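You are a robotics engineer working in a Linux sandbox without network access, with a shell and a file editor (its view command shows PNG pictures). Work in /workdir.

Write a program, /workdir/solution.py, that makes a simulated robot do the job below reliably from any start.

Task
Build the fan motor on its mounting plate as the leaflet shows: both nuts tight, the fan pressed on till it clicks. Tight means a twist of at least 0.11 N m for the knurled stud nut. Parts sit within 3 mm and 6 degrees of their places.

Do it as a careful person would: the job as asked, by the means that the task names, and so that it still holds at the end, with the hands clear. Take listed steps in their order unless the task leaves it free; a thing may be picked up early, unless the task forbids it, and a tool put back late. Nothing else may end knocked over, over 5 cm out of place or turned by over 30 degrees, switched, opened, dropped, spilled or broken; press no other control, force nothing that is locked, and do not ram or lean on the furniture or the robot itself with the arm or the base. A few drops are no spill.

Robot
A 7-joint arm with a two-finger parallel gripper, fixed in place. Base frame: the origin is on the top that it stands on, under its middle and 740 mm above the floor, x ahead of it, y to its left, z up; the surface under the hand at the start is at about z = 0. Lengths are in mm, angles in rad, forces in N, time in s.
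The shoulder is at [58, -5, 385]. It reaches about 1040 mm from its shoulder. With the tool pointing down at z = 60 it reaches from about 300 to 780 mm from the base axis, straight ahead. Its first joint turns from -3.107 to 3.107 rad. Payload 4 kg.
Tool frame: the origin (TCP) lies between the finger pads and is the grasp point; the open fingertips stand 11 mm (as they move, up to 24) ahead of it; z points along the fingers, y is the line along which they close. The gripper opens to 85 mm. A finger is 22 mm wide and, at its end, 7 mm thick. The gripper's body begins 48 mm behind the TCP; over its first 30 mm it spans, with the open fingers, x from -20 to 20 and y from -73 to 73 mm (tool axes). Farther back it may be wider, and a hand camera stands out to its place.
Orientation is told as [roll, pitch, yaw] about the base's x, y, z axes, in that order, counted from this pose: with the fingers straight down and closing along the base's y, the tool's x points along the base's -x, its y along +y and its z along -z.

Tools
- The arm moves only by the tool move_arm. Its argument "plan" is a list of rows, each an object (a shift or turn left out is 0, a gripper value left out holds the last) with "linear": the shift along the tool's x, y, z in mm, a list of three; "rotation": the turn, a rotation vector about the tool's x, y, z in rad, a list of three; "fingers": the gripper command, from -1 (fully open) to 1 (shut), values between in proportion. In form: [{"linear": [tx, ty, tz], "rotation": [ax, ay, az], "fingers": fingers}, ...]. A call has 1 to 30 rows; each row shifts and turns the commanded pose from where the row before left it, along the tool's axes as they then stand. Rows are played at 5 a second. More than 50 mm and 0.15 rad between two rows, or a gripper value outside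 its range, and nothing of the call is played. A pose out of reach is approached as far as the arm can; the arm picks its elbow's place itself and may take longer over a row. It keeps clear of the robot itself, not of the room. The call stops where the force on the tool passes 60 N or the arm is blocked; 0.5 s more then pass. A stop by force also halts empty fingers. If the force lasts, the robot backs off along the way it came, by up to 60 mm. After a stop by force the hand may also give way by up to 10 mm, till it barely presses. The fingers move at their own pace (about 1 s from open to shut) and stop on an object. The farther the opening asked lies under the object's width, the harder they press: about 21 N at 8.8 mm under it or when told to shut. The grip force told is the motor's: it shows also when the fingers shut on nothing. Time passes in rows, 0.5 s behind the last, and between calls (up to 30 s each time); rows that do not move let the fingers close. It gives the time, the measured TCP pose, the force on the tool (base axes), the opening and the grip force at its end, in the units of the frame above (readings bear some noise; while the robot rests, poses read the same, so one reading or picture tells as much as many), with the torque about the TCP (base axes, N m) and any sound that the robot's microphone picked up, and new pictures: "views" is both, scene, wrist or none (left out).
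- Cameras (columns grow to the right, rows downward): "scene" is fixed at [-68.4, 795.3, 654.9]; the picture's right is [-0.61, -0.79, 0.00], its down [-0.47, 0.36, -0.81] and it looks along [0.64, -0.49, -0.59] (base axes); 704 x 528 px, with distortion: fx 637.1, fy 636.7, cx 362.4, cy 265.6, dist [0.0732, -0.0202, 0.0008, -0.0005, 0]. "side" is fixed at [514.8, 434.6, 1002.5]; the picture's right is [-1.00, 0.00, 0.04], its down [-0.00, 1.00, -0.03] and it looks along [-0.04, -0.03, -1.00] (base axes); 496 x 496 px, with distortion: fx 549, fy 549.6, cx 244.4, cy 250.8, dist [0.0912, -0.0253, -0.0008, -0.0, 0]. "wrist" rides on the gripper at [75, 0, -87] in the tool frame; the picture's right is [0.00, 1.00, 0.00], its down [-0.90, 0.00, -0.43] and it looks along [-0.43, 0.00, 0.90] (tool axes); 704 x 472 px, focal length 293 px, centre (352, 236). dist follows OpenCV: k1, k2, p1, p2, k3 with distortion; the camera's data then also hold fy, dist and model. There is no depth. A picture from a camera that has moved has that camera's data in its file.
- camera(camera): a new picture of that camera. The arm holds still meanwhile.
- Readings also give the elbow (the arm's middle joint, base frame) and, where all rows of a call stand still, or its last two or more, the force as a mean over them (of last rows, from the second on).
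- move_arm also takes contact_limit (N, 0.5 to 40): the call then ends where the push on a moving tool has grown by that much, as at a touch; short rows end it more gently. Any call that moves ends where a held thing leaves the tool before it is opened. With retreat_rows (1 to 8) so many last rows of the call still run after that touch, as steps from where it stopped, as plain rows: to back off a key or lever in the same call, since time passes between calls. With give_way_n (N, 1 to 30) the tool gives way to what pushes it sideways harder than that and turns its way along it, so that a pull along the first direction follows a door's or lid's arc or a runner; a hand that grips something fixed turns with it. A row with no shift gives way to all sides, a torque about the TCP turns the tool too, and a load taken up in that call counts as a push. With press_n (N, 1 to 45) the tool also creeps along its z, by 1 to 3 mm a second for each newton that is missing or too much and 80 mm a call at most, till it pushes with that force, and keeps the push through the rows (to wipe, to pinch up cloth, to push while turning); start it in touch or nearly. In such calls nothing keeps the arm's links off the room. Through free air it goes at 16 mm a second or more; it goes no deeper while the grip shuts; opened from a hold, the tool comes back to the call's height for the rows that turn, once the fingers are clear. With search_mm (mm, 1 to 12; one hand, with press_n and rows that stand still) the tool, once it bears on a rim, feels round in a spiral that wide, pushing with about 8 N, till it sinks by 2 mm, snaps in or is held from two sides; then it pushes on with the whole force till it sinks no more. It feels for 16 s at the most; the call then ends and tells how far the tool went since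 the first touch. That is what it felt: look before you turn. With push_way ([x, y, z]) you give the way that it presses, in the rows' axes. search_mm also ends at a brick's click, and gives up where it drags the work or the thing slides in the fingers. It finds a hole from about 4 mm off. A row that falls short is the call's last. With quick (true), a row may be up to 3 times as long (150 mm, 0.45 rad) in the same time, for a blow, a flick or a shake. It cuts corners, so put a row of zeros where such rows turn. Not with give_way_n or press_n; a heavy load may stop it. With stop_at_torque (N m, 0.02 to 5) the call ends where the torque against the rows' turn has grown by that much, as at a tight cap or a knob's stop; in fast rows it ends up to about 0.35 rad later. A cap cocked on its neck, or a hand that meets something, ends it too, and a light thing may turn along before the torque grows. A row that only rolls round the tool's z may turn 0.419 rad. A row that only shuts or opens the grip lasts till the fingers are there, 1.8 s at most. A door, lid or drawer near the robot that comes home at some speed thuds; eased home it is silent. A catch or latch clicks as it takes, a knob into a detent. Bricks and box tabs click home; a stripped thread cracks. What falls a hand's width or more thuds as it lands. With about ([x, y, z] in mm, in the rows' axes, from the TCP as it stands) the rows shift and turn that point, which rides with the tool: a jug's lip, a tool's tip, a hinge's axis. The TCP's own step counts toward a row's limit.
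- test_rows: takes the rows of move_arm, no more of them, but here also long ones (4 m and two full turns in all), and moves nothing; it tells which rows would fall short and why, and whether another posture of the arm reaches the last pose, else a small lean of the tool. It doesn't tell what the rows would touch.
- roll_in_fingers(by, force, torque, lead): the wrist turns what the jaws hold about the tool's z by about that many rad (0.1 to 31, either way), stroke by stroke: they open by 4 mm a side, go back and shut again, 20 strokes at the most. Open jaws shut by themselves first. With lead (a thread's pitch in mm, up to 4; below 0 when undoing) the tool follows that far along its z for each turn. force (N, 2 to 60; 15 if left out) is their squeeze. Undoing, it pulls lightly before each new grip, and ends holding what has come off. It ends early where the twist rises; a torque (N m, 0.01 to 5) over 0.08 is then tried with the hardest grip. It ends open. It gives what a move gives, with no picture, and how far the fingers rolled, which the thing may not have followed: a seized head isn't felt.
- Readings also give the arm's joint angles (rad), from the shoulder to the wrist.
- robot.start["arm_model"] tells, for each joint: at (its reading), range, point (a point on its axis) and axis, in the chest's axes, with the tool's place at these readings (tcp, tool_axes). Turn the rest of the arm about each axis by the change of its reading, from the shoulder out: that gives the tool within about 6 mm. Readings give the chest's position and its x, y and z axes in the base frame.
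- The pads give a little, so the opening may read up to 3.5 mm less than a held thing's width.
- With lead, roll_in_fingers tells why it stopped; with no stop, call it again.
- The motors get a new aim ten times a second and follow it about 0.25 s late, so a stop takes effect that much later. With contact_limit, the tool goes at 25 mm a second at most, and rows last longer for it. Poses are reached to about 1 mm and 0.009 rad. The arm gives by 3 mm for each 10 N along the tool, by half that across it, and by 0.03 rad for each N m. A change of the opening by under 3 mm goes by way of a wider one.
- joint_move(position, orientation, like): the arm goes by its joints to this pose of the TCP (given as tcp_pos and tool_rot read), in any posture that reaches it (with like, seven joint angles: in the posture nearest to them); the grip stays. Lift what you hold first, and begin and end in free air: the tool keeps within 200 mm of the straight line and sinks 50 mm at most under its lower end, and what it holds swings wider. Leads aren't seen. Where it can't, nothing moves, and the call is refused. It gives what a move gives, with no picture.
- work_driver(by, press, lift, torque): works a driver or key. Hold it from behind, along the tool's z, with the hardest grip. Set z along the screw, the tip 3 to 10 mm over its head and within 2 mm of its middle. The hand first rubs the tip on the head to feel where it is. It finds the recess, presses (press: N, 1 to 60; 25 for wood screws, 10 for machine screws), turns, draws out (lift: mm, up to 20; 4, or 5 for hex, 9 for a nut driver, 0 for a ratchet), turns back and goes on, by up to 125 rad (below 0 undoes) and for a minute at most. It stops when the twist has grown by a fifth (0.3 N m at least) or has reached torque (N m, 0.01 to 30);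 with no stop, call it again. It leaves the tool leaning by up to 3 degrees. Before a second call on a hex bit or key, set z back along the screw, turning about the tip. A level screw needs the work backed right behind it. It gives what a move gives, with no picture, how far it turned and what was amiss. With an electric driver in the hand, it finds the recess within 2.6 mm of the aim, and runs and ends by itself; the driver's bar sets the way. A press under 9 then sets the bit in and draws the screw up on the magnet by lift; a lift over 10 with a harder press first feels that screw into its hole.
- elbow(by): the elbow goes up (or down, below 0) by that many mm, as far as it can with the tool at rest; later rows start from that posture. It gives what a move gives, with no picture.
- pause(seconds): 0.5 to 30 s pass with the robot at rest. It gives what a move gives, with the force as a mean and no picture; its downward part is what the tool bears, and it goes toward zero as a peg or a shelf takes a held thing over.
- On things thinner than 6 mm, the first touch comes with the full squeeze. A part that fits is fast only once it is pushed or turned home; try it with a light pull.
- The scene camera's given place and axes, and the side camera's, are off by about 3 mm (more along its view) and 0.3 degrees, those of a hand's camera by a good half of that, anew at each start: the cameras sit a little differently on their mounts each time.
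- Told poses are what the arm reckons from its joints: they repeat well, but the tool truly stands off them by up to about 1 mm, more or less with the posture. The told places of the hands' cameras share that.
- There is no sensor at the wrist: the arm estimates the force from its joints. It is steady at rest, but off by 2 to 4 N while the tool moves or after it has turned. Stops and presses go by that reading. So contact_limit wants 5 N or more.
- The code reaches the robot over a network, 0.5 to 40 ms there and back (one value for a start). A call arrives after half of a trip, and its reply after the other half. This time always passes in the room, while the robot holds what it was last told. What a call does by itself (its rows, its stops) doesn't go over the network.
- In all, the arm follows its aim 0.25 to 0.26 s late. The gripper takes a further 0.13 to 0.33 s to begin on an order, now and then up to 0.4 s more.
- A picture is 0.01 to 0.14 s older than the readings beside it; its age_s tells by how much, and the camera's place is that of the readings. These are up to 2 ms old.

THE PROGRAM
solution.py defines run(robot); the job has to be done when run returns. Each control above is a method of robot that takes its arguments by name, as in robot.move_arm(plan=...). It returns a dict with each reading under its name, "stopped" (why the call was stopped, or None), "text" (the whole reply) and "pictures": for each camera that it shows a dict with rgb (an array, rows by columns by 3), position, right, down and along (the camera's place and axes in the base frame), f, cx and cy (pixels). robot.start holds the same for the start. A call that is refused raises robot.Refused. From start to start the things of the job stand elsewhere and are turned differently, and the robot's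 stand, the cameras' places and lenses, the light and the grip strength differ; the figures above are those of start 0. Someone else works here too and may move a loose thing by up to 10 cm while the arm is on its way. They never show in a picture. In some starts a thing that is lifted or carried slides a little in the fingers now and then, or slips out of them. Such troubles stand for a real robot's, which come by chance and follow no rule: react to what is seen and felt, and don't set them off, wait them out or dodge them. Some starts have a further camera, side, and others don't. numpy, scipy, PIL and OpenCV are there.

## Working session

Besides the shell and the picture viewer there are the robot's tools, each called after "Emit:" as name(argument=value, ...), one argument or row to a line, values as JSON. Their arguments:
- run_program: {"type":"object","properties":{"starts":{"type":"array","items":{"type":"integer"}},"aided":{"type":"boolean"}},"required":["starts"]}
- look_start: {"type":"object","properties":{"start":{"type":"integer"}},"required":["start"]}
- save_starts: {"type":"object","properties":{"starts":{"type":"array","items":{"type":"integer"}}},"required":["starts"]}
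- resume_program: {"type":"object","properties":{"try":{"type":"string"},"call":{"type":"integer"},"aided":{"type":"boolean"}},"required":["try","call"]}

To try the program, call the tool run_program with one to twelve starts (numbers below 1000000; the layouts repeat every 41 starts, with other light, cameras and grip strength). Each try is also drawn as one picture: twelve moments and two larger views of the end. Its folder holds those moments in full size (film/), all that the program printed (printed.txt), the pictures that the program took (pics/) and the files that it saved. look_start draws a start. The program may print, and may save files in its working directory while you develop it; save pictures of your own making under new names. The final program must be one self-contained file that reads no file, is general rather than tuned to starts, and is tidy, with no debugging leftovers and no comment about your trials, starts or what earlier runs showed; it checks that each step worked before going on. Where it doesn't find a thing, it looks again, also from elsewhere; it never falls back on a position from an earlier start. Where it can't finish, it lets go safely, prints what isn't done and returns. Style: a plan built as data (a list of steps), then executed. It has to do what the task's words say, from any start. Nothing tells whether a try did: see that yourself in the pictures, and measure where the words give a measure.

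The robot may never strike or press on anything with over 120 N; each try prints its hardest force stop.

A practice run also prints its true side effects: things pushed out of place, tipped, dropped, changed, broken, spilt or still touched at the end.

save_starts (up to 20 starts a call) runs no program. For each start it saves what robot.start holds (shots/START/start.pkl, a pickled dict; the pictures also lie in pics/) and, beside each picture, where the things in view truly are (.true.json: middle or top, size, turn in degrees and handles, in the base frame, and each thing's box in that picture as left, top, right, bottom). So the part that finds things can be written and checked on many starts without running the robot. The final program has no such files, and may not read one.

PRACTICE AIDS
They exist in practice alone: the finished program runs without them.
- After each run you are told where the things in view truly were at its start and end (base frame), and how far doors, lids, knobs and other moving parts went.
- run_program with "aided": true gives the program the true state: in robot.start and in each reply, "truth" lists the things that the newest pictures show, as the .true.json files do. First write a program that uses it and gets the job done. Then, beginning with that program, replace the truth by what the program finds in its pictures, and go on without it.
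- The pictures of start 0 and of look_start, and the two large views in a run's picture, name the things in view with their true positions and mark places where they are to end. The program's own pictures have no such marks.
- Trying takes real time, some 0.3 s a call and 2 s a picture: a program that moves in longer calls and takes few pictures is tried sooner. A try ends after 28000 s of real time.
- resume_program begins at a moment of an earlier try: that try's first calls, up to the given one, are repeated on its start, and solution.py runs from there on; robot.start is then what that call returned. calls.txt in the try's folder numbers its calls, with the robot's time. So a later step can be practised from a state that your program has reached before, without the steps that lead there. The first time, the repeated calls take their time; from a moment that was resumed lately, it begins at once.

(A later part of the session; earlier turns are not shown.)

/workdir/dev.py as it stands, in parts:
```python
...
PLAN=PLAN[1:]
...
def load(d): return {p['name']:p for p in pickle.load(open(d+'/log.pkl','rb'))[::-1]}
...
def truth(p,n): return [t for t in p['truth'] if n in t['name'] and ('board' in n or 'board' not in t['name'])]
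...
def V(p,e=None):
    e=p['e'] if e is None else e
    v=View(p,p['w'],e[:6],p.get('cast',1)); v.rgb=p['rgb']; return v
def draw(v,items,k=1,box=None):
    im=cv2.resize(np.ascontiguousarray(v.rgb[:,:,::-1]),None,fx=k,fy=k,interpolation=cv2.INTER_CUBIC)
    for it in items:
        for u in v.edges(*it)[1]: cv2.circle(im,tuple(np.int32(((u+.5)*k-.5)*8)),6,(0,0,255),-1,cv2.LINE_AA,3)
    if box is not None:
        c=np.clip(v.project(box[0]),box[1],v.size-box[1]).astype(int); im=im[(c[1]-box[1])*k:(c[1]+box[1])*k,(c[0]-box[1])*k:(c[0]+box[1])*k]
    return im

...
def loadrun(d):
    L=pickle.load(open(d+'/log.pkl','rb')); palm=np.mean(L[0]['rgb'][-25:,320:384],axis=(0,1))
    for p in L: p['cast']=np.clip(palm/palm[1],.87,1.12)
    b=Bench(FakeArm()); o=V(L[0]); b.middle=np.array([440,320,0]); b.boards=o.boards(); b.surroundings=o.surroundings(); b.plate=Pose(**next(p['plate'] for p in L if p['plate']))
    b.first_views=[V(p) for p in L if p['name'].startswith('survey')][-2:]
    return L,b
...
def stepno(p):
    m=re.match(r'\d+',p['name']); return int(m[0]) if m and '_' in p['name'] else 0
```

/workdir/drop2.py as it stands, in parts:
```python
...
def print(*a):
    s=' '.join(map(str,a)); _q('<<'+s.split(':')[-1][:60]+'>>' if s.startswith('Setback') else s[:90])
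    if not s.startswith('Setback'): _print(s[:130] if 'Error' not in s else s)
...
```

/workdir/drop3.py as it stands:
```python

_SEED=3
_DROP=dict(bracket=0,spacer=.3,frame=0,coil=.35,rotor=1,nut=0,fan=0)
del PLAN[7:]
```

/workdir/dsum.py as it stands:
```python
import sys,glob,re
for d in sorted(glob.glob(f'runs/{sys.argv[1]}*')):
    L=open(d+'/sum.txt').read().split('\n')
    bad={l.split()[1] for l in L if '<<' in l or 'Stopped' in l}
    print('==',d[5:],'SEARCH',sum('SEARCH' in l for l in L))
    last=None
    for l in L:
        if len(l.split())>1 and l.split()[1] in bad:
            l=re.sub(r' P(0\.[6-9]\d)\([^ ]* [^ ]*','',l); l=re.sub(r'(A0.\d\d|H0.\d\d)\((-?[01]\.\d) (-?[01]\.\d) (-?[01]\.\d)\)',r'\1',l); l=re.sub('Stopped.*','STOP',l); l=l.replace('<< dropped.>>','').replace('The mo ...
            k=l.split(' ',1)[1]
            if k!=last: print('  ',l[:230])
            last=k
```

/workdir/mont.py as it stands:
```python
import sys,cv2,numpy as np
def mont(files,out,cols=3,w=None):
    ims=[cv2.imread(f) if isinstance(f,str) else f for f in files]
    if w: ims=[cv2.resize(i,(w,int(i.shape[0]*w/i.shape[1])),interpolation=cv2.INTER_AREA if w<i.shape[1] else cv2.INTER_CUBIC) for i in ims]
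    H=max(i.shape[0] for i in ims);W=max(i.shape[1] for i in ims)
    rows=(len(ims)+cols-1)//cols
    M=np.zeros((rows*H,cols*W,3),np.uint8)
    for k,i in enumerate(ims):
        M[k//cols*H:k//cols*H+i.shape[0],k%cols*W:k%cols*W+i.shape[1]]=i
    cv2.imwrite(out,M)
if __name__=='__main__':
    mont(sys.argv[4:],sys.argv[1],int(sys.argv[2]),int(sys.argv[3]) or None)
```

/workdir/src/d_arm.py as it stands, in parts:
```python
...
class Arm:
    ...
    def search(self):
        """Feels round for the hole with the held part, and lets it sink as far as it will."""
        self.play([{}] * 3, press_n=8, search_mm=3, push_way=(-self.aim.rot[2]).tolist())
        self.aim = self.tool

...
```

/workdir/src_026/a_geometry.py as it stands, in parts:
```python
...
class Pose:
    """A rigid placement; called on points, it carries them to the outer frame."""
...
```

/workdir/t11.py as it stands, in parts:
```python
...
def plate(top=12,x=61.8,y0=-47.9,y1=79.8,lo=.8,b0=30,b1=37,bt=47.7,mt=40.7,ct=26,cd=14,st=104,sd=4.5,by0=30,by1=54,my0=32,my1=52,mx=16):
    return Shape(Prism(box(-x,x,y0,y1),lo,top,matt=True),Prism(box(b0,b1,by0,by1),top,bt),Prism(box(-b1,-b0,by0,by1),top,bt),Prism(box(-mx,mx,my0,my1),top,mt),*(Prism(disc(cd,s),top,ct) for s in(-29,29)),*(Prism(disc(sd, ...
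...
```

Emit:
run_program(
  starts=[71,72,73,74,75,76,77,78,79,80,81,82],
  aided=true,
)

```text
start 71: the program ran to its end; ended at 397 s after 254 calls; force stops 0; side effects: none; picture: runs/027_start71/film.png
truly, at the start (base frame, mm): bearing bracket middle [737.0, 380.0, 19.0], turned 172.0 degrees; bearing bracket middle [634.0, 393.0, 19.0], turned 172.0 degrees; stud spacer middle [302.0, 283.0, 15.0], turned 179.0 degrees; stud spacer middle [260.0, 284.0, 15.0], turned 179.0 degrees; stud spacer middle [303.0, 330.0, 15.0], turned 179.0 degrees; stud spacer middle [261.0, 331.0, 15.0], turned 179.0 degrees; laminated motor frame middle [723.0, 291.0, 17.0], turned 172.0 degrees; field coil middle [624.0, 303.0, 24.0], turned 178.0 degrees; rotor middle [167.0, 396.0, 63.0], turned 179.0 degrees; knurled stud nut middle [295.0, 391.0, 14.0], turned 179.0 degrees; knurled stud nut middle [243.0, 392.0, 14.0], turned 179.0 degrees; fan middle [172.0, 307.0, 21.0], turned 179.0 degrees; motor leaflet middle [455.0, 65.0, 133.0], turned 169.0 degrees; motor mounting plate middle [440.0, 320.0, 52.0], turned 180.0 degrees; core board middle [678.0, 331.0, 8.0], turned 172.0 degrees; rotor board middle [223.0, 340.0, 12.0], turned 179.0 degrees
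truly, at the end (base frame, mm): bearing bracket middle [737.0, 380.0, 19.0], turned 172.0 degrees; bearing bracket middle [440.0, 304.0, 30.0], turned 180.0 degrees; stud spacer middle [469.0, 304.0, 41.0], turned 179.0 degrees; stud spacer middle [411.0, 304.0, 41.0], turned 179.0 degrees; stud spacer middle [424.0, 324.0, 19.0], turned -42.0 degrees; stud spacer middle [256.0, 242.0, 7.0], turned 159.0 degrees; laminated motor frame middle [440.0, 320.0, 57.0], turned 180.0 degrees; field coil middle [440.0, 346.0, 57.0], turned 180.0 degrees; rotor middle [440.0, 304.0, 73.0], turned 165.0 degrees; knurled stud nut middle [294.0, 391.0, 14.0], turned 179.0 degrees; knurled stud nut middle [243.0, 392.0, 14.0], turned 179.0 degrees; fan middle [173.0, 307.0, 21.0], turned 179.0 degrees; motor mounting plate middle [440.0, 320.0, 52.0], turned 180.0 degrees; motor leaflet middle [455.0, 65.0, 133.0], turned 169.0 degrees; rotor board middle [223.0, 340.0, 12.0], turned 179.0 degrees; core board middle [678.0, 331.0, 8.0], turned 172.0 degrees
The motor is built: both nuts are tight and the fan has clicked on.

start 72: the program ran to its end; ended at 422 s after 246 calls; force stops 0; side effects: none; picture: runs/027_start72/film.png
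truly, at the start (base frame, mm): bearing bracket middle [686.0, 386.0, 19.0], turned 175.0 degrees; bearing bracket middle [583.0, 396.0, 19.0], turned 175.0 degrees; stud spacer middle [295.0, 255.0, 15.0], turned 171.0 degrees; stud spacer middle [253.0, 261.0, 15.0], turned 171.0 degrees; stud spacer middle [302.0, 301.0, 15.0], turned 171.0 degrees; stud spacer middle [261.0, 308.0, 15.0], turned 171.0 degrees; laminated motor frame middle [676.0, 297.0, 17.0], turned 175.0 degrees; field coil middle [576.0, 305.0, 24.0], turned -179.0 degrees; rotor middle [175.0, 384.0, 63.0], turned 171.0 degrees; knurled stud nut middle [301.0, 362.0, 14.0], turned 171.0 degrees; knurled stud nut middle [250.0, 370.0, 14.0], turned 171.0 degrees; fan middle [169.0, 296.0, 21.0], turned 171.0 degrees; rotor board middle [224.0, 322.0, 12.0], turned 171.0 degrees
truly, at the end (base frame, mm): bearing bracket middle [686.0, 386.0, 19.0], turned 175.0 degrees; bearing bracket middle [440.0, 304.0, 30.0], turned 180.0 degrees; stud spacer middle [411.0, 304.0, 41.0], turned 170.0 degrees; stud spacer middle [253.0, 262.0, 15.0], turned 171.0 degrees; stud spacer middle [469.0, 304.0, 41.0], turned 170.0 degrees; stud spacer middle [260.0, 308.0, 15.0], turned 171.0 degrees; laminated motor frame middle [440.0, 320.0, 57.0], turned 180.0 degrees; field coil middle [441.0, 346.0, 57.0], turned 180.0 degrees; rotor middle [440.0, 304.0, 73.0], turned -147.0 degrees; knurled stud nut middle [301.0, 362.0, 14.0], turned 171.0 degrees; knurled stud nut middle [250.0, 370.0, 14.0], turned 171.0 degrees; fan middle [169.0, 296.0, 21.0], turned 171.0 degrees; motor mounting plate middle [440.0, 320.0, 52.0], turned 180.0 degrees; motor leaflet middle [456.0, 95.0, 133.0], turned 176.0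 degrees; rotor board middle [224.0, 322.0, 12.0], turned 171.0 degrees; core board middle [629.0, 335.0, 8.0], turned 175.0 degrees
The motor is built: both nuts are tight and the fan has clicked on.

start 73: the program ran to its end; ended at 468 s after 260 calls; force stops 0; side effects: none; picture: runs/027_start73/film.png
truly, at the start (base frame, mm): bearing bracket middle [696.0, 395.0, 19.0], turned 179.0 degrees; bearing bracket middle [592.0, 396.0, 19.0], turned 179.0 degrees; stud spacer middle [312.0, 290.0, 15.0], turned -170.0 degrees; stud spacer middle [270.0, 283.0, 15.0], turned -170.0 degrees; stud spacer middle [304.0, 336.0, 15.0], turned -170.0 degrees; stud spacer middle [262.0, 329.0, 15.0], turned -170.0 degrees; laminated motor frame middle [693.0, 305.0, 17.0], turned 179.0 degrees; field coil middle [593.0, 305.0, 24.0], turned -175.0 degrees; rotor middle [157.0, 374.0, 63.0], turned -170.0 degrees; knurled stud nut middle [284.0, 393.0, 14.0], turned -170.0 degrees; knurled stud nut middle [233.0, 385.0, 14.0], turned -170.0 degrees; fan middle [180.0, 289.0, 21.0], turned -170.0 degrees; motor leaflet middle [430.0, 99.0, 133.0], turned -180.0 degrees
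truly, at the end (base frame, mm): bearing bracket middle [696.0, 395.0, 19.0], turned 179.0 degrees; bearing bracket middle [440.0, 304.0, 30.0], turned 180.0 degrees; stud spacer middle [469.0, 304.0, 41.0], turned -170.0 degrees; stud spacer middle [270.0, 283.0, 15.0], turned -170.0 degrees; stud spacer middle [412.0, 304.0, 41.0], turned -171.0 degrees; stud spacer middle [263.0, 328.0, 15.0], turned -170.0 degrees; laminated motor frame middle [440.0, 320.0, 57.0], turned 179.0 degrees; field coil middle [440.0, 346.0, 57.0], turned 180.0 degrees; rotor middle [440.0, 304.0, 73.0], turned 11.0 degrees; knurled stud nut middle [284.0, 394.0, 14.0], turned -170.0 degrees; knurled stud nut middle [236.0, 387.0, 14.0], turned -165.0 degrees; fan middle [180.0, 289.0, 21.0], turned -170.0 degrees; motor mounting plate middle [440.0, 320.0, 52.0], turned 180.0 degrees; motor leaflet middle [430.0, 99.0, 133.0], turned -180.0 degrees; core board middle [644.0, 339.0, 8.0], turned 179.0 degrees; rotor board middle [224.0, 331.0, 12.0], turned -170.0 degrees
The motor is built: both nuts are tight and the fan has clicked on.

start 74: the program ran to its end; ended at 405 s after 233 calls; force stops 0; side effects: none; picture: runs/027_start74/film.png
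truly, at the start (base frame, mm): bearing bracket middle [698.0, 351.0, 19.0], turned 173.0 degrees; bearing bracket middle [594.0, 364.0, 19.0], turned 173.0 degrees; stud spacer middle [306.0, 296.0, 15.0], turned -174.0 degrees; stud spacer middle [264.0, 292.0, 15.0], turned -174.0 degrees; stud spacer middle [301.0, 343.0, 15.0], turned -174.0 degrees; stud spacer middle [259.0, 338.0, 15.0], turned -174.0 degrees; laminated motor frame middle [685.0, 262.0, 17.0], turned 173.0 degrees; field coil middle [585.0, 273.0, 24.0], turned 179.0 degrees; rotor middle [157.0, 390.0, 63.0], turned -174.0 degrees; knurled stud nut middle [284.0, 402.0, 14.0], turned -174.0 degrees; knurled stud nut middle [233.0, 396.0, 14.0], turned -174.0 degrees; fan middle [174.0, 303.0, 21.0], turned -174.0 degrees; motor leaflet middle [449.0, 86.0, 133.0], turned 179.0 degrees
truly, at the end (base frame, mm): bearing bracket middle [698.0, 351.0, 19.0], turned 173.0 degrees; bearing bracket middle [440.0, 304.0, 30.0], turned -180.0 degrees; stud spacer middle [469.0, 304.0, 41.0], turned -174.0 degrees; stud spacer middle [411.0, 304.0, 41.0], turned -173.0 degrees; stud spacer middle [418.0, 316.0, 19.0], turned -106.0 degrees; stud spacer middle [259.0, 338.0, 15.0], turned -174.0 degrees; laminated motor frame middle [441.0, 320.0, 57.0], turned 180.0 degrees; field coil middle [441.0, 346.0, 57.0], turned 180.0 degrees; rotor middle [157.0, 390.0, 63.0], turned -174.0 degrees; knurled stud nut middle [284.0, 402.0, 14.0], turned -174.0 degrees; knurled stud nut middle [233.0, 396.0, 14.0], turned -174.0 degrees; fan middle [174.0, 303.0, 21.0], turned -174.0 degrees; rotor board middle [221.0, 342.0, 12.0], turned -174.0 degrees; motor mounting plate middle [440.0, 320.0, 52.0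], turned -180.0 degrees; motor leaflet middle [449.0, 86.0, 133.0], turned 179.0 degrees; core board middle [639.0, 302.0, 8.0], turned 173.0 degrees
Stopped, as no coil is to be seen where the hand can take it. Not done: mount the coil, mount the rotor.

start 75: the program ran to its end; ended at 326 s after 204 calls; force stops 0; side effects: none; picture: runs/027_start75/film.png
truly, at the start (base frame, mm): bearing bracket middle [692.0, 362.0, 19.0], turned 172.0 degrees; bearing bracket middle [589.0, 376.0, 19.0], turned 172.0 degrees; stud spacer middle [304.0, 302.0, 15.0], turned -174.0 degrees; stud spacer middle [262.0, 297.0, 15.0], turned -174.0 degrees; stud spacer middle [299.0, 348.0, 15.0], turned -174.0 degrees; stud spacer middle [257.0, 344.0, 15.0], turned -174.0 degrees; laminated motor frame middle [677.0, 273.0, 17.0], turned 172.0 degrees; field coil middle [578.0, 286.0, 24.0], turned 178.0 degrees; rotor middle [156.0, 396.0, 63.0], turned -174.0 degrees; knurled stud nut middle [283.0, 407.0, 14.0], turned -174.0 degrees; knurled stud nut middle [232.0, 402.0, 14.0], turned -174.0 degrees; fan middle [172.0, 310.0, 21.0], turned -174.0 degrees; motor leaflet middle [431.0, 85.0, 133.0], turned 179.0 degrees
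truly, at the end (base frame, mm): bearing bracket middle [692.0, 362.0, 19.0], turned 172.0 degrees; bearing bracket middle [440.0, 304.0, 30.0], turned -180.0 degrees; stud spacer middle [470.0, 304.0, 41.0], turned -174.0 degrees; stud spacer middle [262.0, 297.0, 15.0], turned -174.0 degrees; stud spacer middle [412.0, 304.0, 41.0], turned -174.0 degrees; stud spacer middle [257.0, 344.0, 15.0], turned -174.0 degrees; laminated motor frame middle [440.0, 319.0, 57.0], turned 180.0 degrees; field coil middle [441.0, 346.0, 57.0], turned 180.0 degrees; rotor middle [440.0, 304.0, 73.0], turned -124.0 degrees; knurled stud nut middle [283.0, 407.0, 14.0], turned -174.0 degrees; knurled stud nut middle [232.0, 402.0, 14.0], turned -174.0 degrees; fan middle [172.0, 310.0, 21.0], turned -174.0 degrees; motor mounting plate middle [440.0, 320.0, 52.0], turned 180.0 degrees; motor leaflet middle [431.0, 85.0, 133.0], turned 179.0 degrees; core board middle [632.0, 314.0, 8.0], turned 172.0 degrees; rotor board middle [219.0, 348.0, 12.0], turned -174.0 degrees
The motor is built: both nuts are tight and the fan has clicked on.

start 76: the program ran to its end; ended at 343 s after 216 calls; force stops 0; side effects: none; picture: runs/027_start76/film.png
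truly, at the start (base frame, mm): bearing bracket middle [729.0, 371.0, 19.0], turned -174.0 degrees; bearing bracket middle [626.0, 360.0, 19.0], turned -174.0 degrees; stud spacer middle [358.0, 303.0, 15.0], turned -173.0 degrees; stud spacer middle [317.0, 298.0, 15.0], turned -173.0 degrees; stud spacer middle [352.0, 349.0, 15.0], turned -173.0 degrees; stud spacer middle [311.0, 344.0, 15.0], turned -173.0 degrees; laminated motor frame middle [737.0, 282.0, 17.0], turned -174.0 degrees; field coil middle [638.0, 270.0, 24.0], turned -168.0 degrees; rotor middle [208.0, 394.0, 63.0], turned -173.0 degrees; knurled stud nut middle [335.0, 408.0, 14.0], turned -173.0 degrees; knurled stud nut middle [283.0, 401.0, 14.0], turned -173.0 degrees; fan middle [226.0, 307.0, 21.0], turned -173.0 degrees; rotor board middle [272.0, 347.0, 12.0], turned -173.0 degrees
truly, at the end (base frame, mm): bearing bracket middle [729.0, 371.0, 19.0], turned -174.0 degrees; bearing bracket middle [490.0, 304.0, 30.0], turned 180.0 degrees; stud spacer middle [519.0, 304.0, 41.0], turned -173.0 degrees; stud spacer middle [317.0, 298.0, 15.0], turned -173.0 degrees; stud spacer middle [461.0, 304.0, 41.0], turned -173.0 degrees; stud spacer middle [311.0, 344.0, 15.0], turned -173.0 degrees; laminated motor frame middle [490.0, 319.0, 57.0], turned -180.0 degrees; field coil middle [490.0, 346.0, 57.0], turned -180.0 degrees; rotor middle [490.0, 304.0, 73.0], turned -162.0 degrees; knurled stud nut middle [335.0, 408.0, 14.0], turned -173.0 degrees; knurled stud nut middle [283.0, 401.0, 14.0], turned -173.0 degrees; fan middle [226.0, 307.0, 21.0], turned -173.0 degrees; motor mounting plate middle [490.0, 320.0, 52.0], turned 180.0 degrees; motor leaflet middle [462.0, 76.0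, 133.0], turned 178.0 degrees; core board middle [684.0, 310.0, 8.0], turned -174.0 degrees; rotor board middle [272.0, 347.0, 12.0], turned -173.0 degrees
The motor is built: both nuts are tight and the fan has clicked on.

start 77: the program ran to its end; ended at 591 s after 300 calls; force stops 0; side effects: none; picture: runs/027_start77/film.png
truly, at the start (base frame, mm): bearing bracket middle [707.0, 384.0, 19.0], turned -177.0 degrees; bearing bracket middle [603.0, 379.0, 19.0], turned -177.0 degrees; stud spacer middle [290.0, 276.0, 15.0], turned 172.0 degrees; stud spacer middle [249.0, 282.0, 15.0], turned 172.0 degrees; stud spacer middle [297.0, 323.0, 15.0], turned 172.0 degrees; stud spacer middle [255.0, 329.0, 15.0], turned 172.0 degrees; laminated motor frame middle [709.0, 294.0, 17.0], turned -177.0 degrees; field coil middle [609.0, 288.0, 24.0], turned -171.0 degrees; rotor middle [169.0, 403.0, 63.0], turned 172.0 degrees; knurled stud nut middle [295.0, 384.0, 14.0], turned 172.0 degrees; knurled stud nut middle [244.0, 391.0, 14.0], turned 172.0 degrees; fan middle [164.0, 315.0, 21.0], turned 172.0 degrees; motor mounting plate middle [440.0, 320.0, 52.0], turned -180.0 degrees; motor leaflet middle [457.0, 52.0, 133.0], turned 175.0 degrees; rotor board middle [219.0, 342.0, 12.0], turned 172.0 degrees; core board middle [658.0, 326.0, 8.0], turned -177.0 degrees
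truly, at the end (base frame, mm): bearing bracket middle [707.0, 384.0, 19.0], turned -177.0 degrees; bearing bracket middle [440.0, 304.0, 30.0], turned 180.0 degrees; stud spacer middle [411.0, 304.0, 41.0], turned 172.0 degrees; stud spacer middle [249.0, 282.0, 15.0], turned 172.0 degrees; stud spacer middle [469.0, 304.0, 41.0], turned 172.0 degrees; stud spacer middle [255.0, 329.0, 15.0], turned 172.0 degrees; laminated motor frame middle [440.0, 320.0, 57.0], turned 180.0 degrees; field coil middle [440.0, 346.0, 57.0], turned 180.0 degrees; rotor middle [440.0, 304.0, 73.0], turned -169.0 degrees; knurled stud nut middle [295.0, 384.0, 14.0], turned 172.0 degrees; knurled stud nut middle [244.0, 391.0, 14.0], turned 172.0 degrees; fan middle [164.0, 315.0, 21.0], turned 172.0 degrees; motor mounting plate middle [440.0, 320.0, 52.0], turned 180.0 degrees; motor leaflet middle [457.0, 52.0, 133.0], turned 175.0 degrees; rotor board middle [219.0, 342.0, 12.0], turned 172.0 degrees; core board middle [658.0, 326.0, 8.0], turned -177.0 degrees
The motor is built: both nuts are tight and the fan has clicked on.

start 78: the program ran to its end; ended at 377 s after 229 calls; force stops 0; side effects: none; picture: runs/027_start78/film.png
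truly, at the start (base frame, mm): bearing bracket middle [700.0, 382.0, 19.0], turned -179.0 degrees; bearing bracket middle [596.0, 381.0, 19.0], turned -179.0 degrees; stud spacer middle [328.0, 257.0, 15.0], turned -178.0 degrees; stud spacer middle [286.0, 256.0, 15.0], turned -178.0 degrees; stud spacer middle [327.0, 304.0, 15.0], turned -178.0 degrees; stud spacer middle [285.0, 303.0, 15.0], turned -178.0 degrees; laminated motor frame middle [699.0, 292.0, 17.0], turned -179.0 degrees; field coil middle [599.0, 290.0, 24.0], turned -173.0 degrees; rotor middle [187.0, 362.0, 63.0], turned -178.0 degrees; knurled stud nut middle [315.0, 364.0, 14.0], turned -178.0 degrees; knurled stud nut middle [263.0, 362.0, 14.0], turned -178.0 degrees; fan middle [198.0, 274.0, 21.0], turned -178.0 degrees; motor mounting plate middle [440.0, 320.0, 52.0], turned 180.0 degrees; motor leaflet middle [466.0, 65.0, 133.0], turned 174.0 degrees; core board middle [648.0, 326.0, 8.0], turned -179.0 degrees; rotor board middle [247.0, 310.0, 12.0], turned -178.0 degrees
truly, at the end (base frame, mm): bearing bracket middle [700.0, 382.0, 19.0], turned -179.0 degrees; bearing bracket middle [441.0, 304.0, 30.0], turned 180.0 degrees; stud spacer middle [412.0, 304.0, 41.0], turned -179.0 degrees; stud spacer middle [286.0, 256.0, 15.0], turned -178.0 degrees; stud spacer middle [469.0, 304.0, 41.0], turned -179.0 degrees; stud spacer middle [285.0, 303.0, 15.0], turned -178.0 degrees; laminated motor frame middle [440.0, 320.0, 57.0], turned 180.0 degrees; field coil middle [441.0, 345.0, 68.0], turned 180.0 degrees; rotor middle [187.0, 362.0, 63.0], turned -178.0 degrees; knurled stud nut middle [315.0, 364.0, 14.0], turned -178.0 degrees; knurled stud nut middle [263.0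, 363.0, 14.0], turned -178.0 degrees; fan middle [198.0, 275.0, 21.0], turned -178.0 degrees; motor mounting plate middle [440.0, 320.0, 52.0], turned 180.0 degrees; core board middle [648.0, 326.0, 8.0], turned -179.0 degrees; motor leaflet middle [466.0, 65.0, 133.0], turned 174.0 degrees; rotor board middle [247.0, 310.0, 12.0], turned -178.0 degrees
Stopped, as no coil is to be seen where the hand can take it. Not done: mount the coil, mount the rotor.

start 79: the program ran to its end; ended at 487 s after 250 calls; force stops 0; side effects: motor rotor on the floor; picture: runs/027_start79/film.png
truly, at the start (base frame, mm): bearing bracket middle [707.0, 382.0, 19.0], turned -166.0 degrees; bearing bracket middle [606.0, 357.0, 19.0], turned -166.0 degrees; stud spacer middle [306.0, 274.0, 15.0], turned -178.0 degrees; stud spacer middle [264.0, 273.0, 15.0], turned -178.0 degrees; stud spacer middle [304.0, 321.0, 15.0], turned -178.0 degrees; stud spacer middle [262.0, 320.0, 15.0], turned -178.0 degrees; laminated motor frame middle [727.0, 294.0, 17.0], turned -166.0 degrees; field coil middle [630.0, 269.0, 24.0], turned -160.0 degrees; rotor middle [164.0, 378.0, 63.0], turned -178.0 degrees; knurled stud nut middle [292.0, 381.0, 14.0], turned -178.0 degrees; knurled stud nut middle [240.0, 379.0, 14.0], turned -178.0 degrees; fan middle [175.0, 291.0, 21.0], turned -178.0 degrees; motor mounting plate middle [440.0, 320.0, 52.0], turned -180.0 degrees; motor leaflet middle [460.0, 64.0, 133.0], turned -174.0 degrees; core board middle [670.0, 315.0, 8.0], turned -166.0 degrees; rotor board middle [224.0, 326.0, 12.0], turned -178.0 degrees
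truly, at the end (base frame, mm): bearing bracket middle [707.0, 382.0, 19.0], turned -166.0 degrees; bearing bracket middle [440.0, 304.0, 30.0], turned -180.0 degrees; stud spacer middle [411.0, 304.0, 41.0], turned -178.0 degrees; stud spacer middle [264.0, 273.0, 15.0], turned -178.0 degrees; stud spacer middle [469.0, 304.0, 41.0], turned -178.0 degrees; stud spacer middle [262.0, 320.0, 15.0], turned -178.0 degrees; laminated motor frame middle [440.0, 320.0, 57.0], turned -180.0 degrees; field coil middle [440.0, 346.0, 57.0], turned -180.0 degrees; rotor middle [-133.0, 384.0, -725.0], turned 144.0 degrees; knurled stud nut middle [292.0, 381.0, 14.0], turned -178.0 degrees; knurled stud nut middle [240.0, 379.0, 14.0], turned -178.0 degrees; fan middle [175.0, 291.0, 21.0], turned -178.0 degrees; core board middle [670.0, 315.0, 8.0], turned -166.0 degrees; motor mounting plate middle [440.0, 320.0, 52.0], turned -180.0 degrees
Stopped, as no rotor is to be seen where the hand can take it. Not done: mount the rotor.

start 80: the program ran to its end; ended at 493 s after 300 calls; force stops 0; side effects: none; picture: runs/027_start80/film.png
truly, at the start (base frame, mm): bearing bracket middle [742.0, 380.0, 19.0], turned 169.0 degrees; bearing bracket middle [640.0, 400.0, 19.0], turned 169.0 degrees; stud spacer middle [335.0, 278.0, 15.0], turned -171.0 degrees; stud spacer middle [294.0, 272.0, 15.0], turned -171.0 degrees; stud spacer middle [328.0, 325.0, 15.0], turned -171.0 degrees; stud spacer middle [286.0, 318.0, 15.0], turned -171.0 degrees; laminated motor frame middle [722.0, 292.0, 17.0], turned 169.0 degrees; field coil middle [624.0, 311.0, 24.0], turned 175.0 degrees; rotor middle [182.0, 364.0, 63.0], turned -171.0 degrees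; knurled stud nut middle [308.0, 382.0, 14.0], turned -171.0 degrees; knurled stud nut middle [257.0, 374.0, 14.0], turned -171.0 degrees; fan middle [203.0, 278.0, 21.0], turned -171.0 degrees; rotor board middle [247.0, 320.0, 12.0], turned -171.0 degrees; motor mounting plate middle [440.0, 320.0, 52.0], turned 180.0 degrees; motor leaflet middle [440.0, 89.0, 133.0], turned 179.0 degrees; core board middle [680.0, 335.0, 8.0], turned 169.0 degrees
truly, at the end (base frame, mm): bearing bracket middle [742.0, 380.0, 19.0], turned 169.0 degrees; bearing bracket middle [441.0, 304.0, 30.0], turned 180.0 degrees; stud spacer middle [469.0, 304.0, 41.0], turned -170.0 degrees; stud spacer middle [294.0, 271.0, 15.0], turned -171.0 degrees; stud spacer middle [411.0, 304.0, 41.0], turned -171.0 degrees; stud spacer middle [286.0, 318.0, 15.0], turned -171.0 degrees; laminated motor frame middle [440.0, 320.0, 57.0], turned 180.0 degrees; field coil middle [440.0, 346.0, 57.0], turned 0.0 degrees; rotor middle [440.0, 304.0, 73.0], turned -146.0 degrees; knurled stud nut middle [308.0, 382.0, 14.0], turned -171.0 degrees; knurled stud nut middle [257.0, 374.0, 14.0], turned -171.0 degrees; fan middle [203.0, 278.0, 21.0], turned -171.0 degrees; motor mounting plate middle [440.0, 320.0, 52.0], turned 180.0 degrees; motor leaflet middle [440.0, 89.0, 133.0], turned 179.0 degrees; rotor board middle [247.0, 320.0, 12.0], turned -171.0 degrees; core board middle [680.0, 335.0, 8.0], turned 169.0 degrees
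The motor is built: both nuts are tight and the fan has clicked on.

start 81: the program ran to its end; ended at 505 s after 275 calls; force stops 0; side effects: none; picture: runs/027_start81/film.png
truly, at the start (base frame, mm): bearing bracket middle [749.0, 368.0, 19.0], turned 160.0 degrees; bearing bracket middle [651.0, 404.0, 19.0], turned 160.0 degrees; stud spacer middle [310.0, 306.0, 15.0], turned -168.0 degrees; stud spacer middle [269.0, 298.0, 15.0], turned -168.0 degrees; stud spacer middle [300.0, 352.0, 15.0], turned -168.0 degrees; stud spacer middle [259.0, 344.0, 15.0], turned -168.0 degrees; laminated motor frame middle [716.0, 284.0, 17.0], turned 160.0 degrees; field coil middle [622.0, 318.0, 24.0], turned 166.0 degrees; rotor middle [152.0, 384.0, 63.0], turned -168.0 degrees; knurled stud nut middle [278.0, 409.0, 14.0], turned -168.0 degrees; knurled stud nut middle [227.0, 398.0, 14.0], turned -168.0 degrees; fan middle [178.0, 300.0, 21.0], turned -168.0 degrees; motor leaflet middle [436.0, 78.0, 133.0], turned -179.0 degrees; motor mounting plate middle [440.0, 320.0, 52.0], turned 180.0 degrees; core board middle [681.0, 333.0, 8.0], turned 160.0 degrees
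truly, at the end (base frame, mm): bearing bracket middle [749.0, 368.0, 19.0], turned 160.0 degrees; bearing bracket middle [440.0, 304.0, 30.0], turned 180.0 degrees; stud spacer middle [469.0, 304.0, 41.0], turned -169.0 degrees; stud spacer middle [268.0, 298.0, 15.0], turned -168.0 degrees; stud spacer middle [412.0, 304.0, 41.0], turned -168.0 degrees; stud spacer middle [259.0, 343.0, 15.0], turned -168.0 degrees; laminated motor frame middle [440.0, 320.0, 57.0], turned 180.0 degrees; field coil middle [440.0, 346.0, 57.0], turned 180.0 degrees; rotor middle [440.0, 304.0, 73.0], turned -79.0 degrees; knurled stud nut middle [284.0, 419.0, 14.0], turned -168.0 degrees; knurled stud nut middle [224.0, 401.0, 14.0], turned -161.0 degrees; fan middle [178.0, 300.0, 21.0], turned -168.0 degrees; motor mounting plate middle [440.0, 320.0, 52.0], turned 180.0 degrees; motor leaflet middle [436.0, 78.0, 133.0], turned -179.0 degrees; rotor board middle [220.0, 344.0, 12.0], turned -168.0 degrees; core board middle [681.0, 333.0, 8.0], turned 160.0 degrees
The motor is built: both nuts are tight and the fan has clicked on.

start 82: the program ran to its end; ended at 493 s after 291 calls; force stops 0; side effects: motor nut on the floor; picture: runs/027_start82/film.png
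truly, at the start (base frame, mm): bearing bracket middle [712.0, 361.0, 19.0], turned 162.0 degrees; bearing bracket middle [613.0, 393.0, 19.0], turned 162.0 degrees; stud spacer middle [305.0, 256.0, 15.0], turned 164.0 degrees; stud spacer middle [265.0, 267.0, 15.0], turned 164.0 degrees; stud spacer middle [318.0, 301.0, 15.0], turned 164.0 degrees; stud spacer middle [278.0, 312.0, 15.0], turned 164.0 degrees; laminated motor frame middle [683.0, 276.0, 17.0], turned 162.0 degrees; field coil middle [587.0, 306.0, 24.0], turned 168.0 degrees; rotor middle [203.0, 398.0, 63.0], turned 164.0 degrees; knurled stud nut middle [325.0, 361.0, 14.0], turned 164.0 degrees; knurled stud nut middle [275.0, 376.0, 14.0], turned 164.0 degrees; fan middle [186.0, 312.0, 21.0], turned 164.0 degrees; motor leaflet middle [444.0, 63.0, 133.0], turned -178.0 degrees
truly, at the end (base frame, mm): bearing bracket middle [712.0, 361.0, 19.0], turned 162.0 degrees; bearing bracket middle [440.0, 304.0, 30.0], turned 180.0 degrees; stud spacer middle [287.0, 194.0, 7.0], turned -174.0 degrees; stud spacer middle [265.0, 267.0, 15.0], turned 164.0 degrees; stud spacer middle [469.0, 304.0, 41.0], turned 164.0 degrees; stud spacer middle [411.0, 304.0, 41.0], turned 164.0 degrees; laminated motor frame middle [440.0, 320.0, 57.0], turned 180.0 degrees; field coil middle [441.0, 346.0, 57.0], turned 180.0 degrees; rotor middle [440.0, 304.0, 73.0], turned 79.0 degrees; knurled stud nut middle [1068.0, 640.0, -732.0], turned -3.0 degrees; knurled stud nut middle [275.0, 376.0, 14.0], turned 164.0 degrees; fan middle [186.0, 312.0, 21.0], turned 164.0 degrees; motor mounting plate middle [440.0, 320.0, 52.0], turned 180.0 degrees; motor leaflet middle [444.0, 63.0, 133.0], turned -178.0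 degrees; rotor board middle [244.0, 331.0, 12.0], turned 164.0 degrees; core board middle [646.0, 324.0, 8.0], turned 162.0 degrees
The motor is built: both nuts are tight and the fan has clicked on.
```

```bash
cd /workdir; python3 dsum.py 027
```

```text
== 027_start71 SEARCH 0
   92 1spacer A0.88 DROP[387 316 167] 
   114 1spacer S0.43 -0.5 A0.83X A0.81 H0.63s-0.6 F1 
   170 2spacer A0.82 DROP[410 303 166] 
   193 2spacer S0.31 -0.2 A0.73X A0.79 H0.63s-0.6 F1 
   319 5rotor A0.90 DROP[167 394 211] 
   339 5rotor A0.68 H0.73s-1.0 F1  
== 027_start72 SEARCH 0
   235 5rotor A0.83 DROP[176 383 225] 
   255 5rotor A0.55T97 shortinf DOWN << it had to be put down for a better grip.>>
   318 5rotor A0.53T89 H0.77s-0.8 F1  
== 027_start73 SEARCH 0
   237 5rotor A0.90(2.1 0.1 -0.0) DROP[242 352 225] 
   260 5rotor A0.47T89 short23.3 DOWN << it had to be put down for a better grip.>>
   330 5rotor A0.51T89 H0.79(2.0 0.6 0.9)s-0.6 F0  S0.93 0.1 
== 027_start74 SEARCH 0
   136 2spacer A0.72 << it slipped out of the fingers.>>
   158 2spacer S0.25 -0.2 A0.24X A0.77(2.0 0.4 0.0) H0.79s-0.3 F1 
   240 4coil A0.68 H0.70s-0.9 DROP[440 345  96] 
   269 4coil S0.52 -0.2 A0.28X A0.08X A0.30X A0.21X A0.24X STOP
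== 027_start75 SEARCH 0
   236 5rotor A0.86 DROP[157 396 211] 
   257 5rotor A0.53T89 H0.76s14.8 P0.55(1.5 -0.6 F1  
== 027_start76 SEARCH 0
   239 5rotor A0.76 DROP[209 392 226] 
   260 5rotor A0.84 << it slipped out of the fingers.>>
   288 5rotor A0.86 H0.76s-0.6 F1  
== 027_start77 SEARCH 0
   240 5rotor A0.83 DROP[322 346 225] 
   264 5rotor A0.50T89 << the fingers met something beside it.>>
   294 5rotor A0.50T89 short24.0 DOWN << it had to be put down for a better grip.>>
   379 5rotor A0.10X A0.25X A0.27X A0.50T89 H0.72s4.0 F1  
== 027_start78 SEARCH 0
   202 4coil A0.62 H0.65s-0.3 DROP[439 346 100] 
   230 4coil S0.33 0.3 A0.30X A0.34X A0.18X A0.17X A0.23X A0.18X A0.11X A0.20X A0.26X A0.30X A0.16X STOP
== 027_start79 SEARCH 0
   201 4coil A0.71 DROP[629 269 182] 
   218 4coil A0.70 H0.70s-0.7 F1 
   256 5rotor A0.86 DROP[187 372 226] 
   280 5rotor A0.27X A0.13X A0.29X A0.25X A0.37X A0.15X A0.42X A0.24X A0.18X STOP
== 027_start80 SEARCH 1
   202 4coil A0.73 DROP[448 345 181] 
   220 4coil S0.36 0.2 A0.77 << it slipped out of the fingers.>>
   244 4coil A0.72 H0.62s0.4 F1 
   283 5rotor A0.90 DROP[386 316 225] 
   307 5rotor S0.35 0.1 A0.52T89 shortinf DOWN << it had to be put down for a better grip.>>
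   364 5rotor A0.51T89 H0.90s17.8 SEARCH << it does not go onto its place.>>
   463 5rotor H0.93s-1.3 F1  
== 027_start81 SEARCH 2
   236 5rotor A0.79 DROP[315 337 225] 
   259 5rotor A0.52T89 H0.59(2.9 -2.5 -0.4)s1.2 SEARCH << it does not go onto its place.>>
   330 5rotor H0.60(3.6 -2.2 -0.5)s-0.1 P0.59(-2.5 -2.2 SEARCH << it stuck on its way down.>>
   370 5rotor DOWN A0.24X A0.50T89 H0.77s-0.7 F1  
== 027_start82 SEARCH 0
   135 2spacer A0.57 DROP[305 254 151] 
   153 2spacer A0.80 H0.86s-0.4 F1 
   231 4coil A0.60 DROP[449 342 182] 
   249 4coil S0.28 0.6 A0.51 H0.73s-0.5 F1 
   291 5rotor A0.89 DROP[390 323 225] 
   315 5rotor S0.23 0.3 A0.46T89 shortinf DOWN << it had to be put down for a better grip.>>
   387 5rotor A0.48T89 H0.81s-0.0 P0.48(-0.1 -0.5 << the plate had to be found again.>>
   449 5rotor H0.81s0.1 F1  
```

```bash
cd /workdir
cat > t36.py <<'E'
from dev import *
ims=[]
for s,tag,k,n in ((74,'4coil',3,'coil'),(78,'4coil',3,'coil'),(74,'2spacer',2,'plate'),(71,'1spacer',2,'plate')):
    L,b=loadrun(f'runs/027_start{s}')
    P=[p for p in L if p['name'].startswith(tag)]; print([(p['name'],int(p['w'])) for p in P[:7]])
    p=next(p for p in P[2:] if p['w']>70); t=truth(p,n); print(t)
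    ims.append(cv2.resize(draw(V(p),[],4,(b.plate([0,25,40]),80)),(440,440)))
cv2.imwrite('v/a.png',np.hstack(ims))
E
python3 t36.py; grep -B3 -A1 "left the tool\|w 0\.[0-9] " runs/027_start74/trace.txt | cut -c1-250 | sed "s/e \[[^]]*\]//; s/F \(\[[^]]*\]\) \[[^]]*\]//" | head
```

```text
[('4coil_mount#24', 85), ('4coil_mount#25', 35), ('4coil_mount#26', 26), ('4coil_mount#27', 84), ('4coil_mount#28', 84), ('4coil_mount#29', 85), ('4coil_mount#30', 84)]
[{'name': 'field coil', 'centre': [441.0, 346.0, 57.0], 'size': [56.0, 26.0, 32.0], 'yaw': 180.0, 'tilt': 0, 'foot_top_z': [41.0, 73.0]}]
[('4coil_mount#18', 85), ('4coil_mount#19', 35), ('4coil_mount#20', 26), ('4coil_mount#21', 84), ('4coil_mount#22', 84), ('4coil_mount#23', 84), ('4coil_mount#24', 84)]
[{'name': 'field coil', 'centre': [441.0, 345.0, 68.0], 'size': [56.0, 26.0, 32.0], 'yaw': 180.0, 'tilt': 9, 'foot_top_z': [48.0, 88.0]}]
[('2spacer_mount#12', 84), ('2spacer_mount#13', 23), ('2spacer_mount#14', 84), ('2spacer_mount#15', 84), ('2spacer_mount#16', 84), ('2spacer_mount#17', 84), ('2spacer_mount#18', 84)]
[{'name': 'motor mounting plate', 'centre': [440.0, 320.0, 52.0], 'size': [124.0, 128.0, 104.0], 'yaw': -180.0, 'tilt': 0, 'foot_top_z': [0.0, 104.0]}]
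[('1spacer_mount#9', 85), ('1spacer_mount#10', 22), ('1spacer_mount#11', 84), ('1spacer_mount#12', 84), ('1spacer_mount#13', 84), ('1spacer_mount#14', 84), ('1spacer_mount#15', 84)]
[{'name': 'motor mounting plate', 'centre': [440.0, 320.0, 52.0], 'size': [124.0, 128.0, 104.0], 'yaw': 180.0, 'tilt': 0, 'foot_top_z': [0.0, 104.0]}]
79 149.2 1  [301.3, 343.3, 34.7] [-0.003, -0.002, 0.001]   w 12.8 34.7 el 619 [-0.5  1.   0.5  1.3] 
80 150.7 5  [301.8, 342.7, 60.3] [-0.003, -0.002, 0.001]   w 12.8 34.5 el 635 [-0.6  1.   0.5  1.3] 
81 152.1 4  [301.6, 343.1, 167.3] [-0.003, 0.002, 0.002]   w 12.8 34.7 el 694 [-0.8  0.7  0.8  1.5] 
83 154.5 5  [411.2, 304.0, 166.4] [-0.004, -0.003, -0.007]   w 0.0 16.2 el 673 [-0.8  0.7  0.9  1.8] ['heard: thud']
84 155.4 1  [411.3, 304.1, 166.5] [-0.004, -0.005, -0.005]   w 0.0 24.9 el 673 [-0.8  0.7  0.9  1.8] ['stopped in row 1: the held thing left the tool; the commanded pose is now the measured o
85 156.5 1  [411.3, 304.1, 166.5] [-0.004, -0.005, -0.005]   w 10.8 0.1 el 673 [-0.8  0.7  0.9  1.8] 
```

View /workdir/v/a.png

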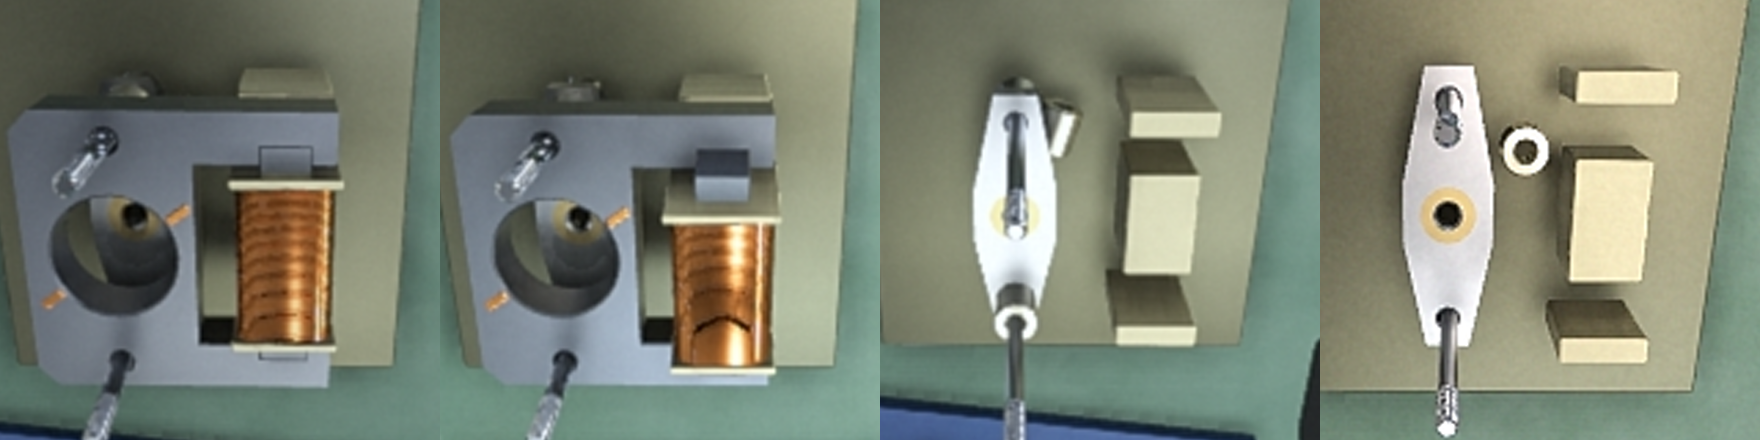

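```bash
cd /workdir && cat > t37.py <<'E'
import re,glob,collections,numpy as np
S=collections.defaultdict(list)
for f in glob.glob('runs/02[0-9]*/sum.txt'):
    for l in open(f):
        if len(l.split())>1:
            for m in re.findall(r' S(0\.\d\d) (-?[\d.]+)',l): S[l.split()[1]].append(int(float(m[0])*100))
for k in sorted(S): print(k,sorted(S[k]))
for key,pat in (('A',r' A(0\.\d\d)\('),('H',r' H(0\.\d\d)'),('P',r' P(0\.\d\d)')):
  S=collections.defaultdict(list)
  for f in glob.glob('runs/02[0-9]*/sum.txt'):
    seen=set()
    for l in open(f):
        if len(l.split())>1 and l.split()[1] not in seen:
            seen.add(l.split()[1])
            for m in re.findall(pat,l)[:1]: S[l.split()[1]].append(int(float(m)*100))
  print(key,{k:(len(v),sorted(v)[:4],int(np.median(v))) for k,v in S.items()})
E
python3 t37.py; cat > t38.py <<'E'
from dev import *
import collections
G=collections.defaultdict(list)
for d in sorted(glob.glob('runs/026*')):
    L=pickle.load(open(d+'/log.pkl','rb')); T=open(d+'/trace.txt').read()
    for blk in T.split('===== ')[1:]:
        tag=blk.split('\n')[0]
        if 'mount' not in tag: continue
        zs=re.findall(r"'contact_limit': 10\} \[[\d.]+, [\d.]+, ([\d.]+)\].*stopped",blk)
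        I=[i for i,p in enumerate(L) if p['name'].startswith(tag)]
        if not zs or I[-1]+1>=len(L): continue
        nx=L[I[-1]+1]; p=[L[i] for i in I if L[i]['w']<70][-1]; held=Pose(**nx['held']); st=PLAN[stepno(p)]
        bz=float(re.search(r'bias \[\s*\S+\s+\S+\s+([-\d.]+)',open(d+'/sum.txt').read())[1])
        G[tag].append(float(zs[-1])+bz+(p['R']@held.pos)[2]-st.seat[2]-nx['plate']['pos'][2])
for k,v in G.items(): print(k,np.round(v,1))
E
python3 t38.py
```

```text
0bracket [12, 17, 84, 88, 90, 90, 90]
11nut [18, 22, 25, 28]
13fan [22, 75, 80]
1spacer [43, 43, 45, 47, 48, 82]
2spacer [23, 25, 28, 30, 31, 32, 73]
3frame [91]
4coil [28, 28, 28, 28, 28, 30, 32, 33, 33, 34, 34, 36, 38, 52, 61, 64, 65, 68, 71, 71, 77, 77, 78, 80, 84]
5rotor [23, 26, 27, 31, 32, 35, 89, 93]
6spacer [21, 28, 30]
7spacer [83]
8bracket [27]
9nut [86, 86, 91]
A {'0bracket': (60, [49, 57, 62, 66], 79), '1spacer': (60, [49, 57, 66, 67], 80), '2spacer': (59, [55, 56, 62, 67], 81), '3frame': (60, [60, 62, 62, 65], 75), '4coil': (59, [53, 56, 57, 57], 67), '5rotor': (56, [65, 69, 70, 70], 85), '6spacer': (37, [65, 70, 71, 72], 81), '7spacer': (36, [45, 53, 57, 65], 80), '8bracket': (33, [59, 63, 66, 67], 76), '9nut': (32, [65, 68, 72, 76], 84), '11nut': (32, [71, 72, 74, 75], 81), '13fan': (30, [50, 62, 65, 66], 77), '0.77': (2, [69, 84], 76), '0.81': (1, [90], 90), '0.69': (1, [85], 85), '0.76': (1, [73], 73), '0.72': (1, [62], 62), '0.73': (1, [63], 63), '0.80': (1, [83], 83), '0.82': (1, [84], 84)}
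H {'0bracket': (51, [63, 64, 65, 65], 69), '2spacer': (45, [57, 60, 65, 67], 82), '3frame': (52, [64, 66, 66, 67], 73), '5rotor': (34, [28, 52, 63, 64], 73), '7spacer': (30, [60, 63, 63, 70], 82), '1spacer': (54, [52, 57, 60, 62], 78), '4coil': (44, [59, 59, 59, 60], 72), '8bracket': (29, [36, 50, 63, 65], 69), '9nut': (28, [55, 56, 56, 57], 75), '11nut': (23, [50, 51, 51, 53], 75), '6spacer': (32, [56, 56, 64, 65], 84), '13fan': (20, [36, 64, 64, 67], 72)}
P {'0bracket': (51, [79, 80, 81, 82], 88), '2spacer': (45, [77, 79, 81, 81], 86), '3frame': (52, [76, 78, 80, 80], 87), '5rotor': (34, [74, 76, 79, 79], 90), '7spacer': (30, [70, 70, 73, 74], 80), '1spacer': (54, [79, 81, 81, 81], 85), '4coil': (44, [71, 72, 74, 74], 80), '8bracket': (29, [70, 72, 74, 75], 82), '9nut': (28, [73, 74, 76, 76], 78), '11nut': (23, [71, 74, 75, 75], 81), '6spacer': (32, [69, 73, 73, 73], 79), '10nut_tighten': (23, [62, 66, 66, 67], 71), '12nut_tighten': (21, [68, 70, 72, 72], 79), '13fan': (20, [49, 61, 75, 75], 79)}
0bracket_mount [1.2 0.5 1.1 0.7 0.4 1.  0.9 0.7 1.3 0.7 1.1 0.7]
1spacer_mount [1.2 0.3 0.8 0.9 0.2 0.3 1.2 1.3 1.3 1.2]
2spacer_mount [ 0.6  0.7  0.9  0.5  0.9  0.4  1.  -0.6  1.2  1.4  0.9]
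3frame_mount [1.  1.6 1.6 0.8 1.1 1.4 0.9 1.1 1.5 0.9 1.3 1. ]
4coil_mount [1.7 0.8 3.5 2.9 1.  0.8 1.8 2.2 1.6 2.  1.5]
5rotor_mount [0.5 0.8 0.7 2.2 0.9 0.6]
7spacer_mount [0.8 0.8 0.6 0.9 1.1 0.6 0.4]
8bracket_mount [ 0.8  0.5  0.3 -0.2  0.3  0.9  0.7  1.1  0.2]
6spacer_mount [0.2 0.4 1.1 0.8]
9nut_mount [0.1 0.5 0.6 0.4 0.4 0.7]
11nut_mount [ 0.1  0.6 -0.2 -0.   0.2 -0.1  0.7  0.1  1. ]
```

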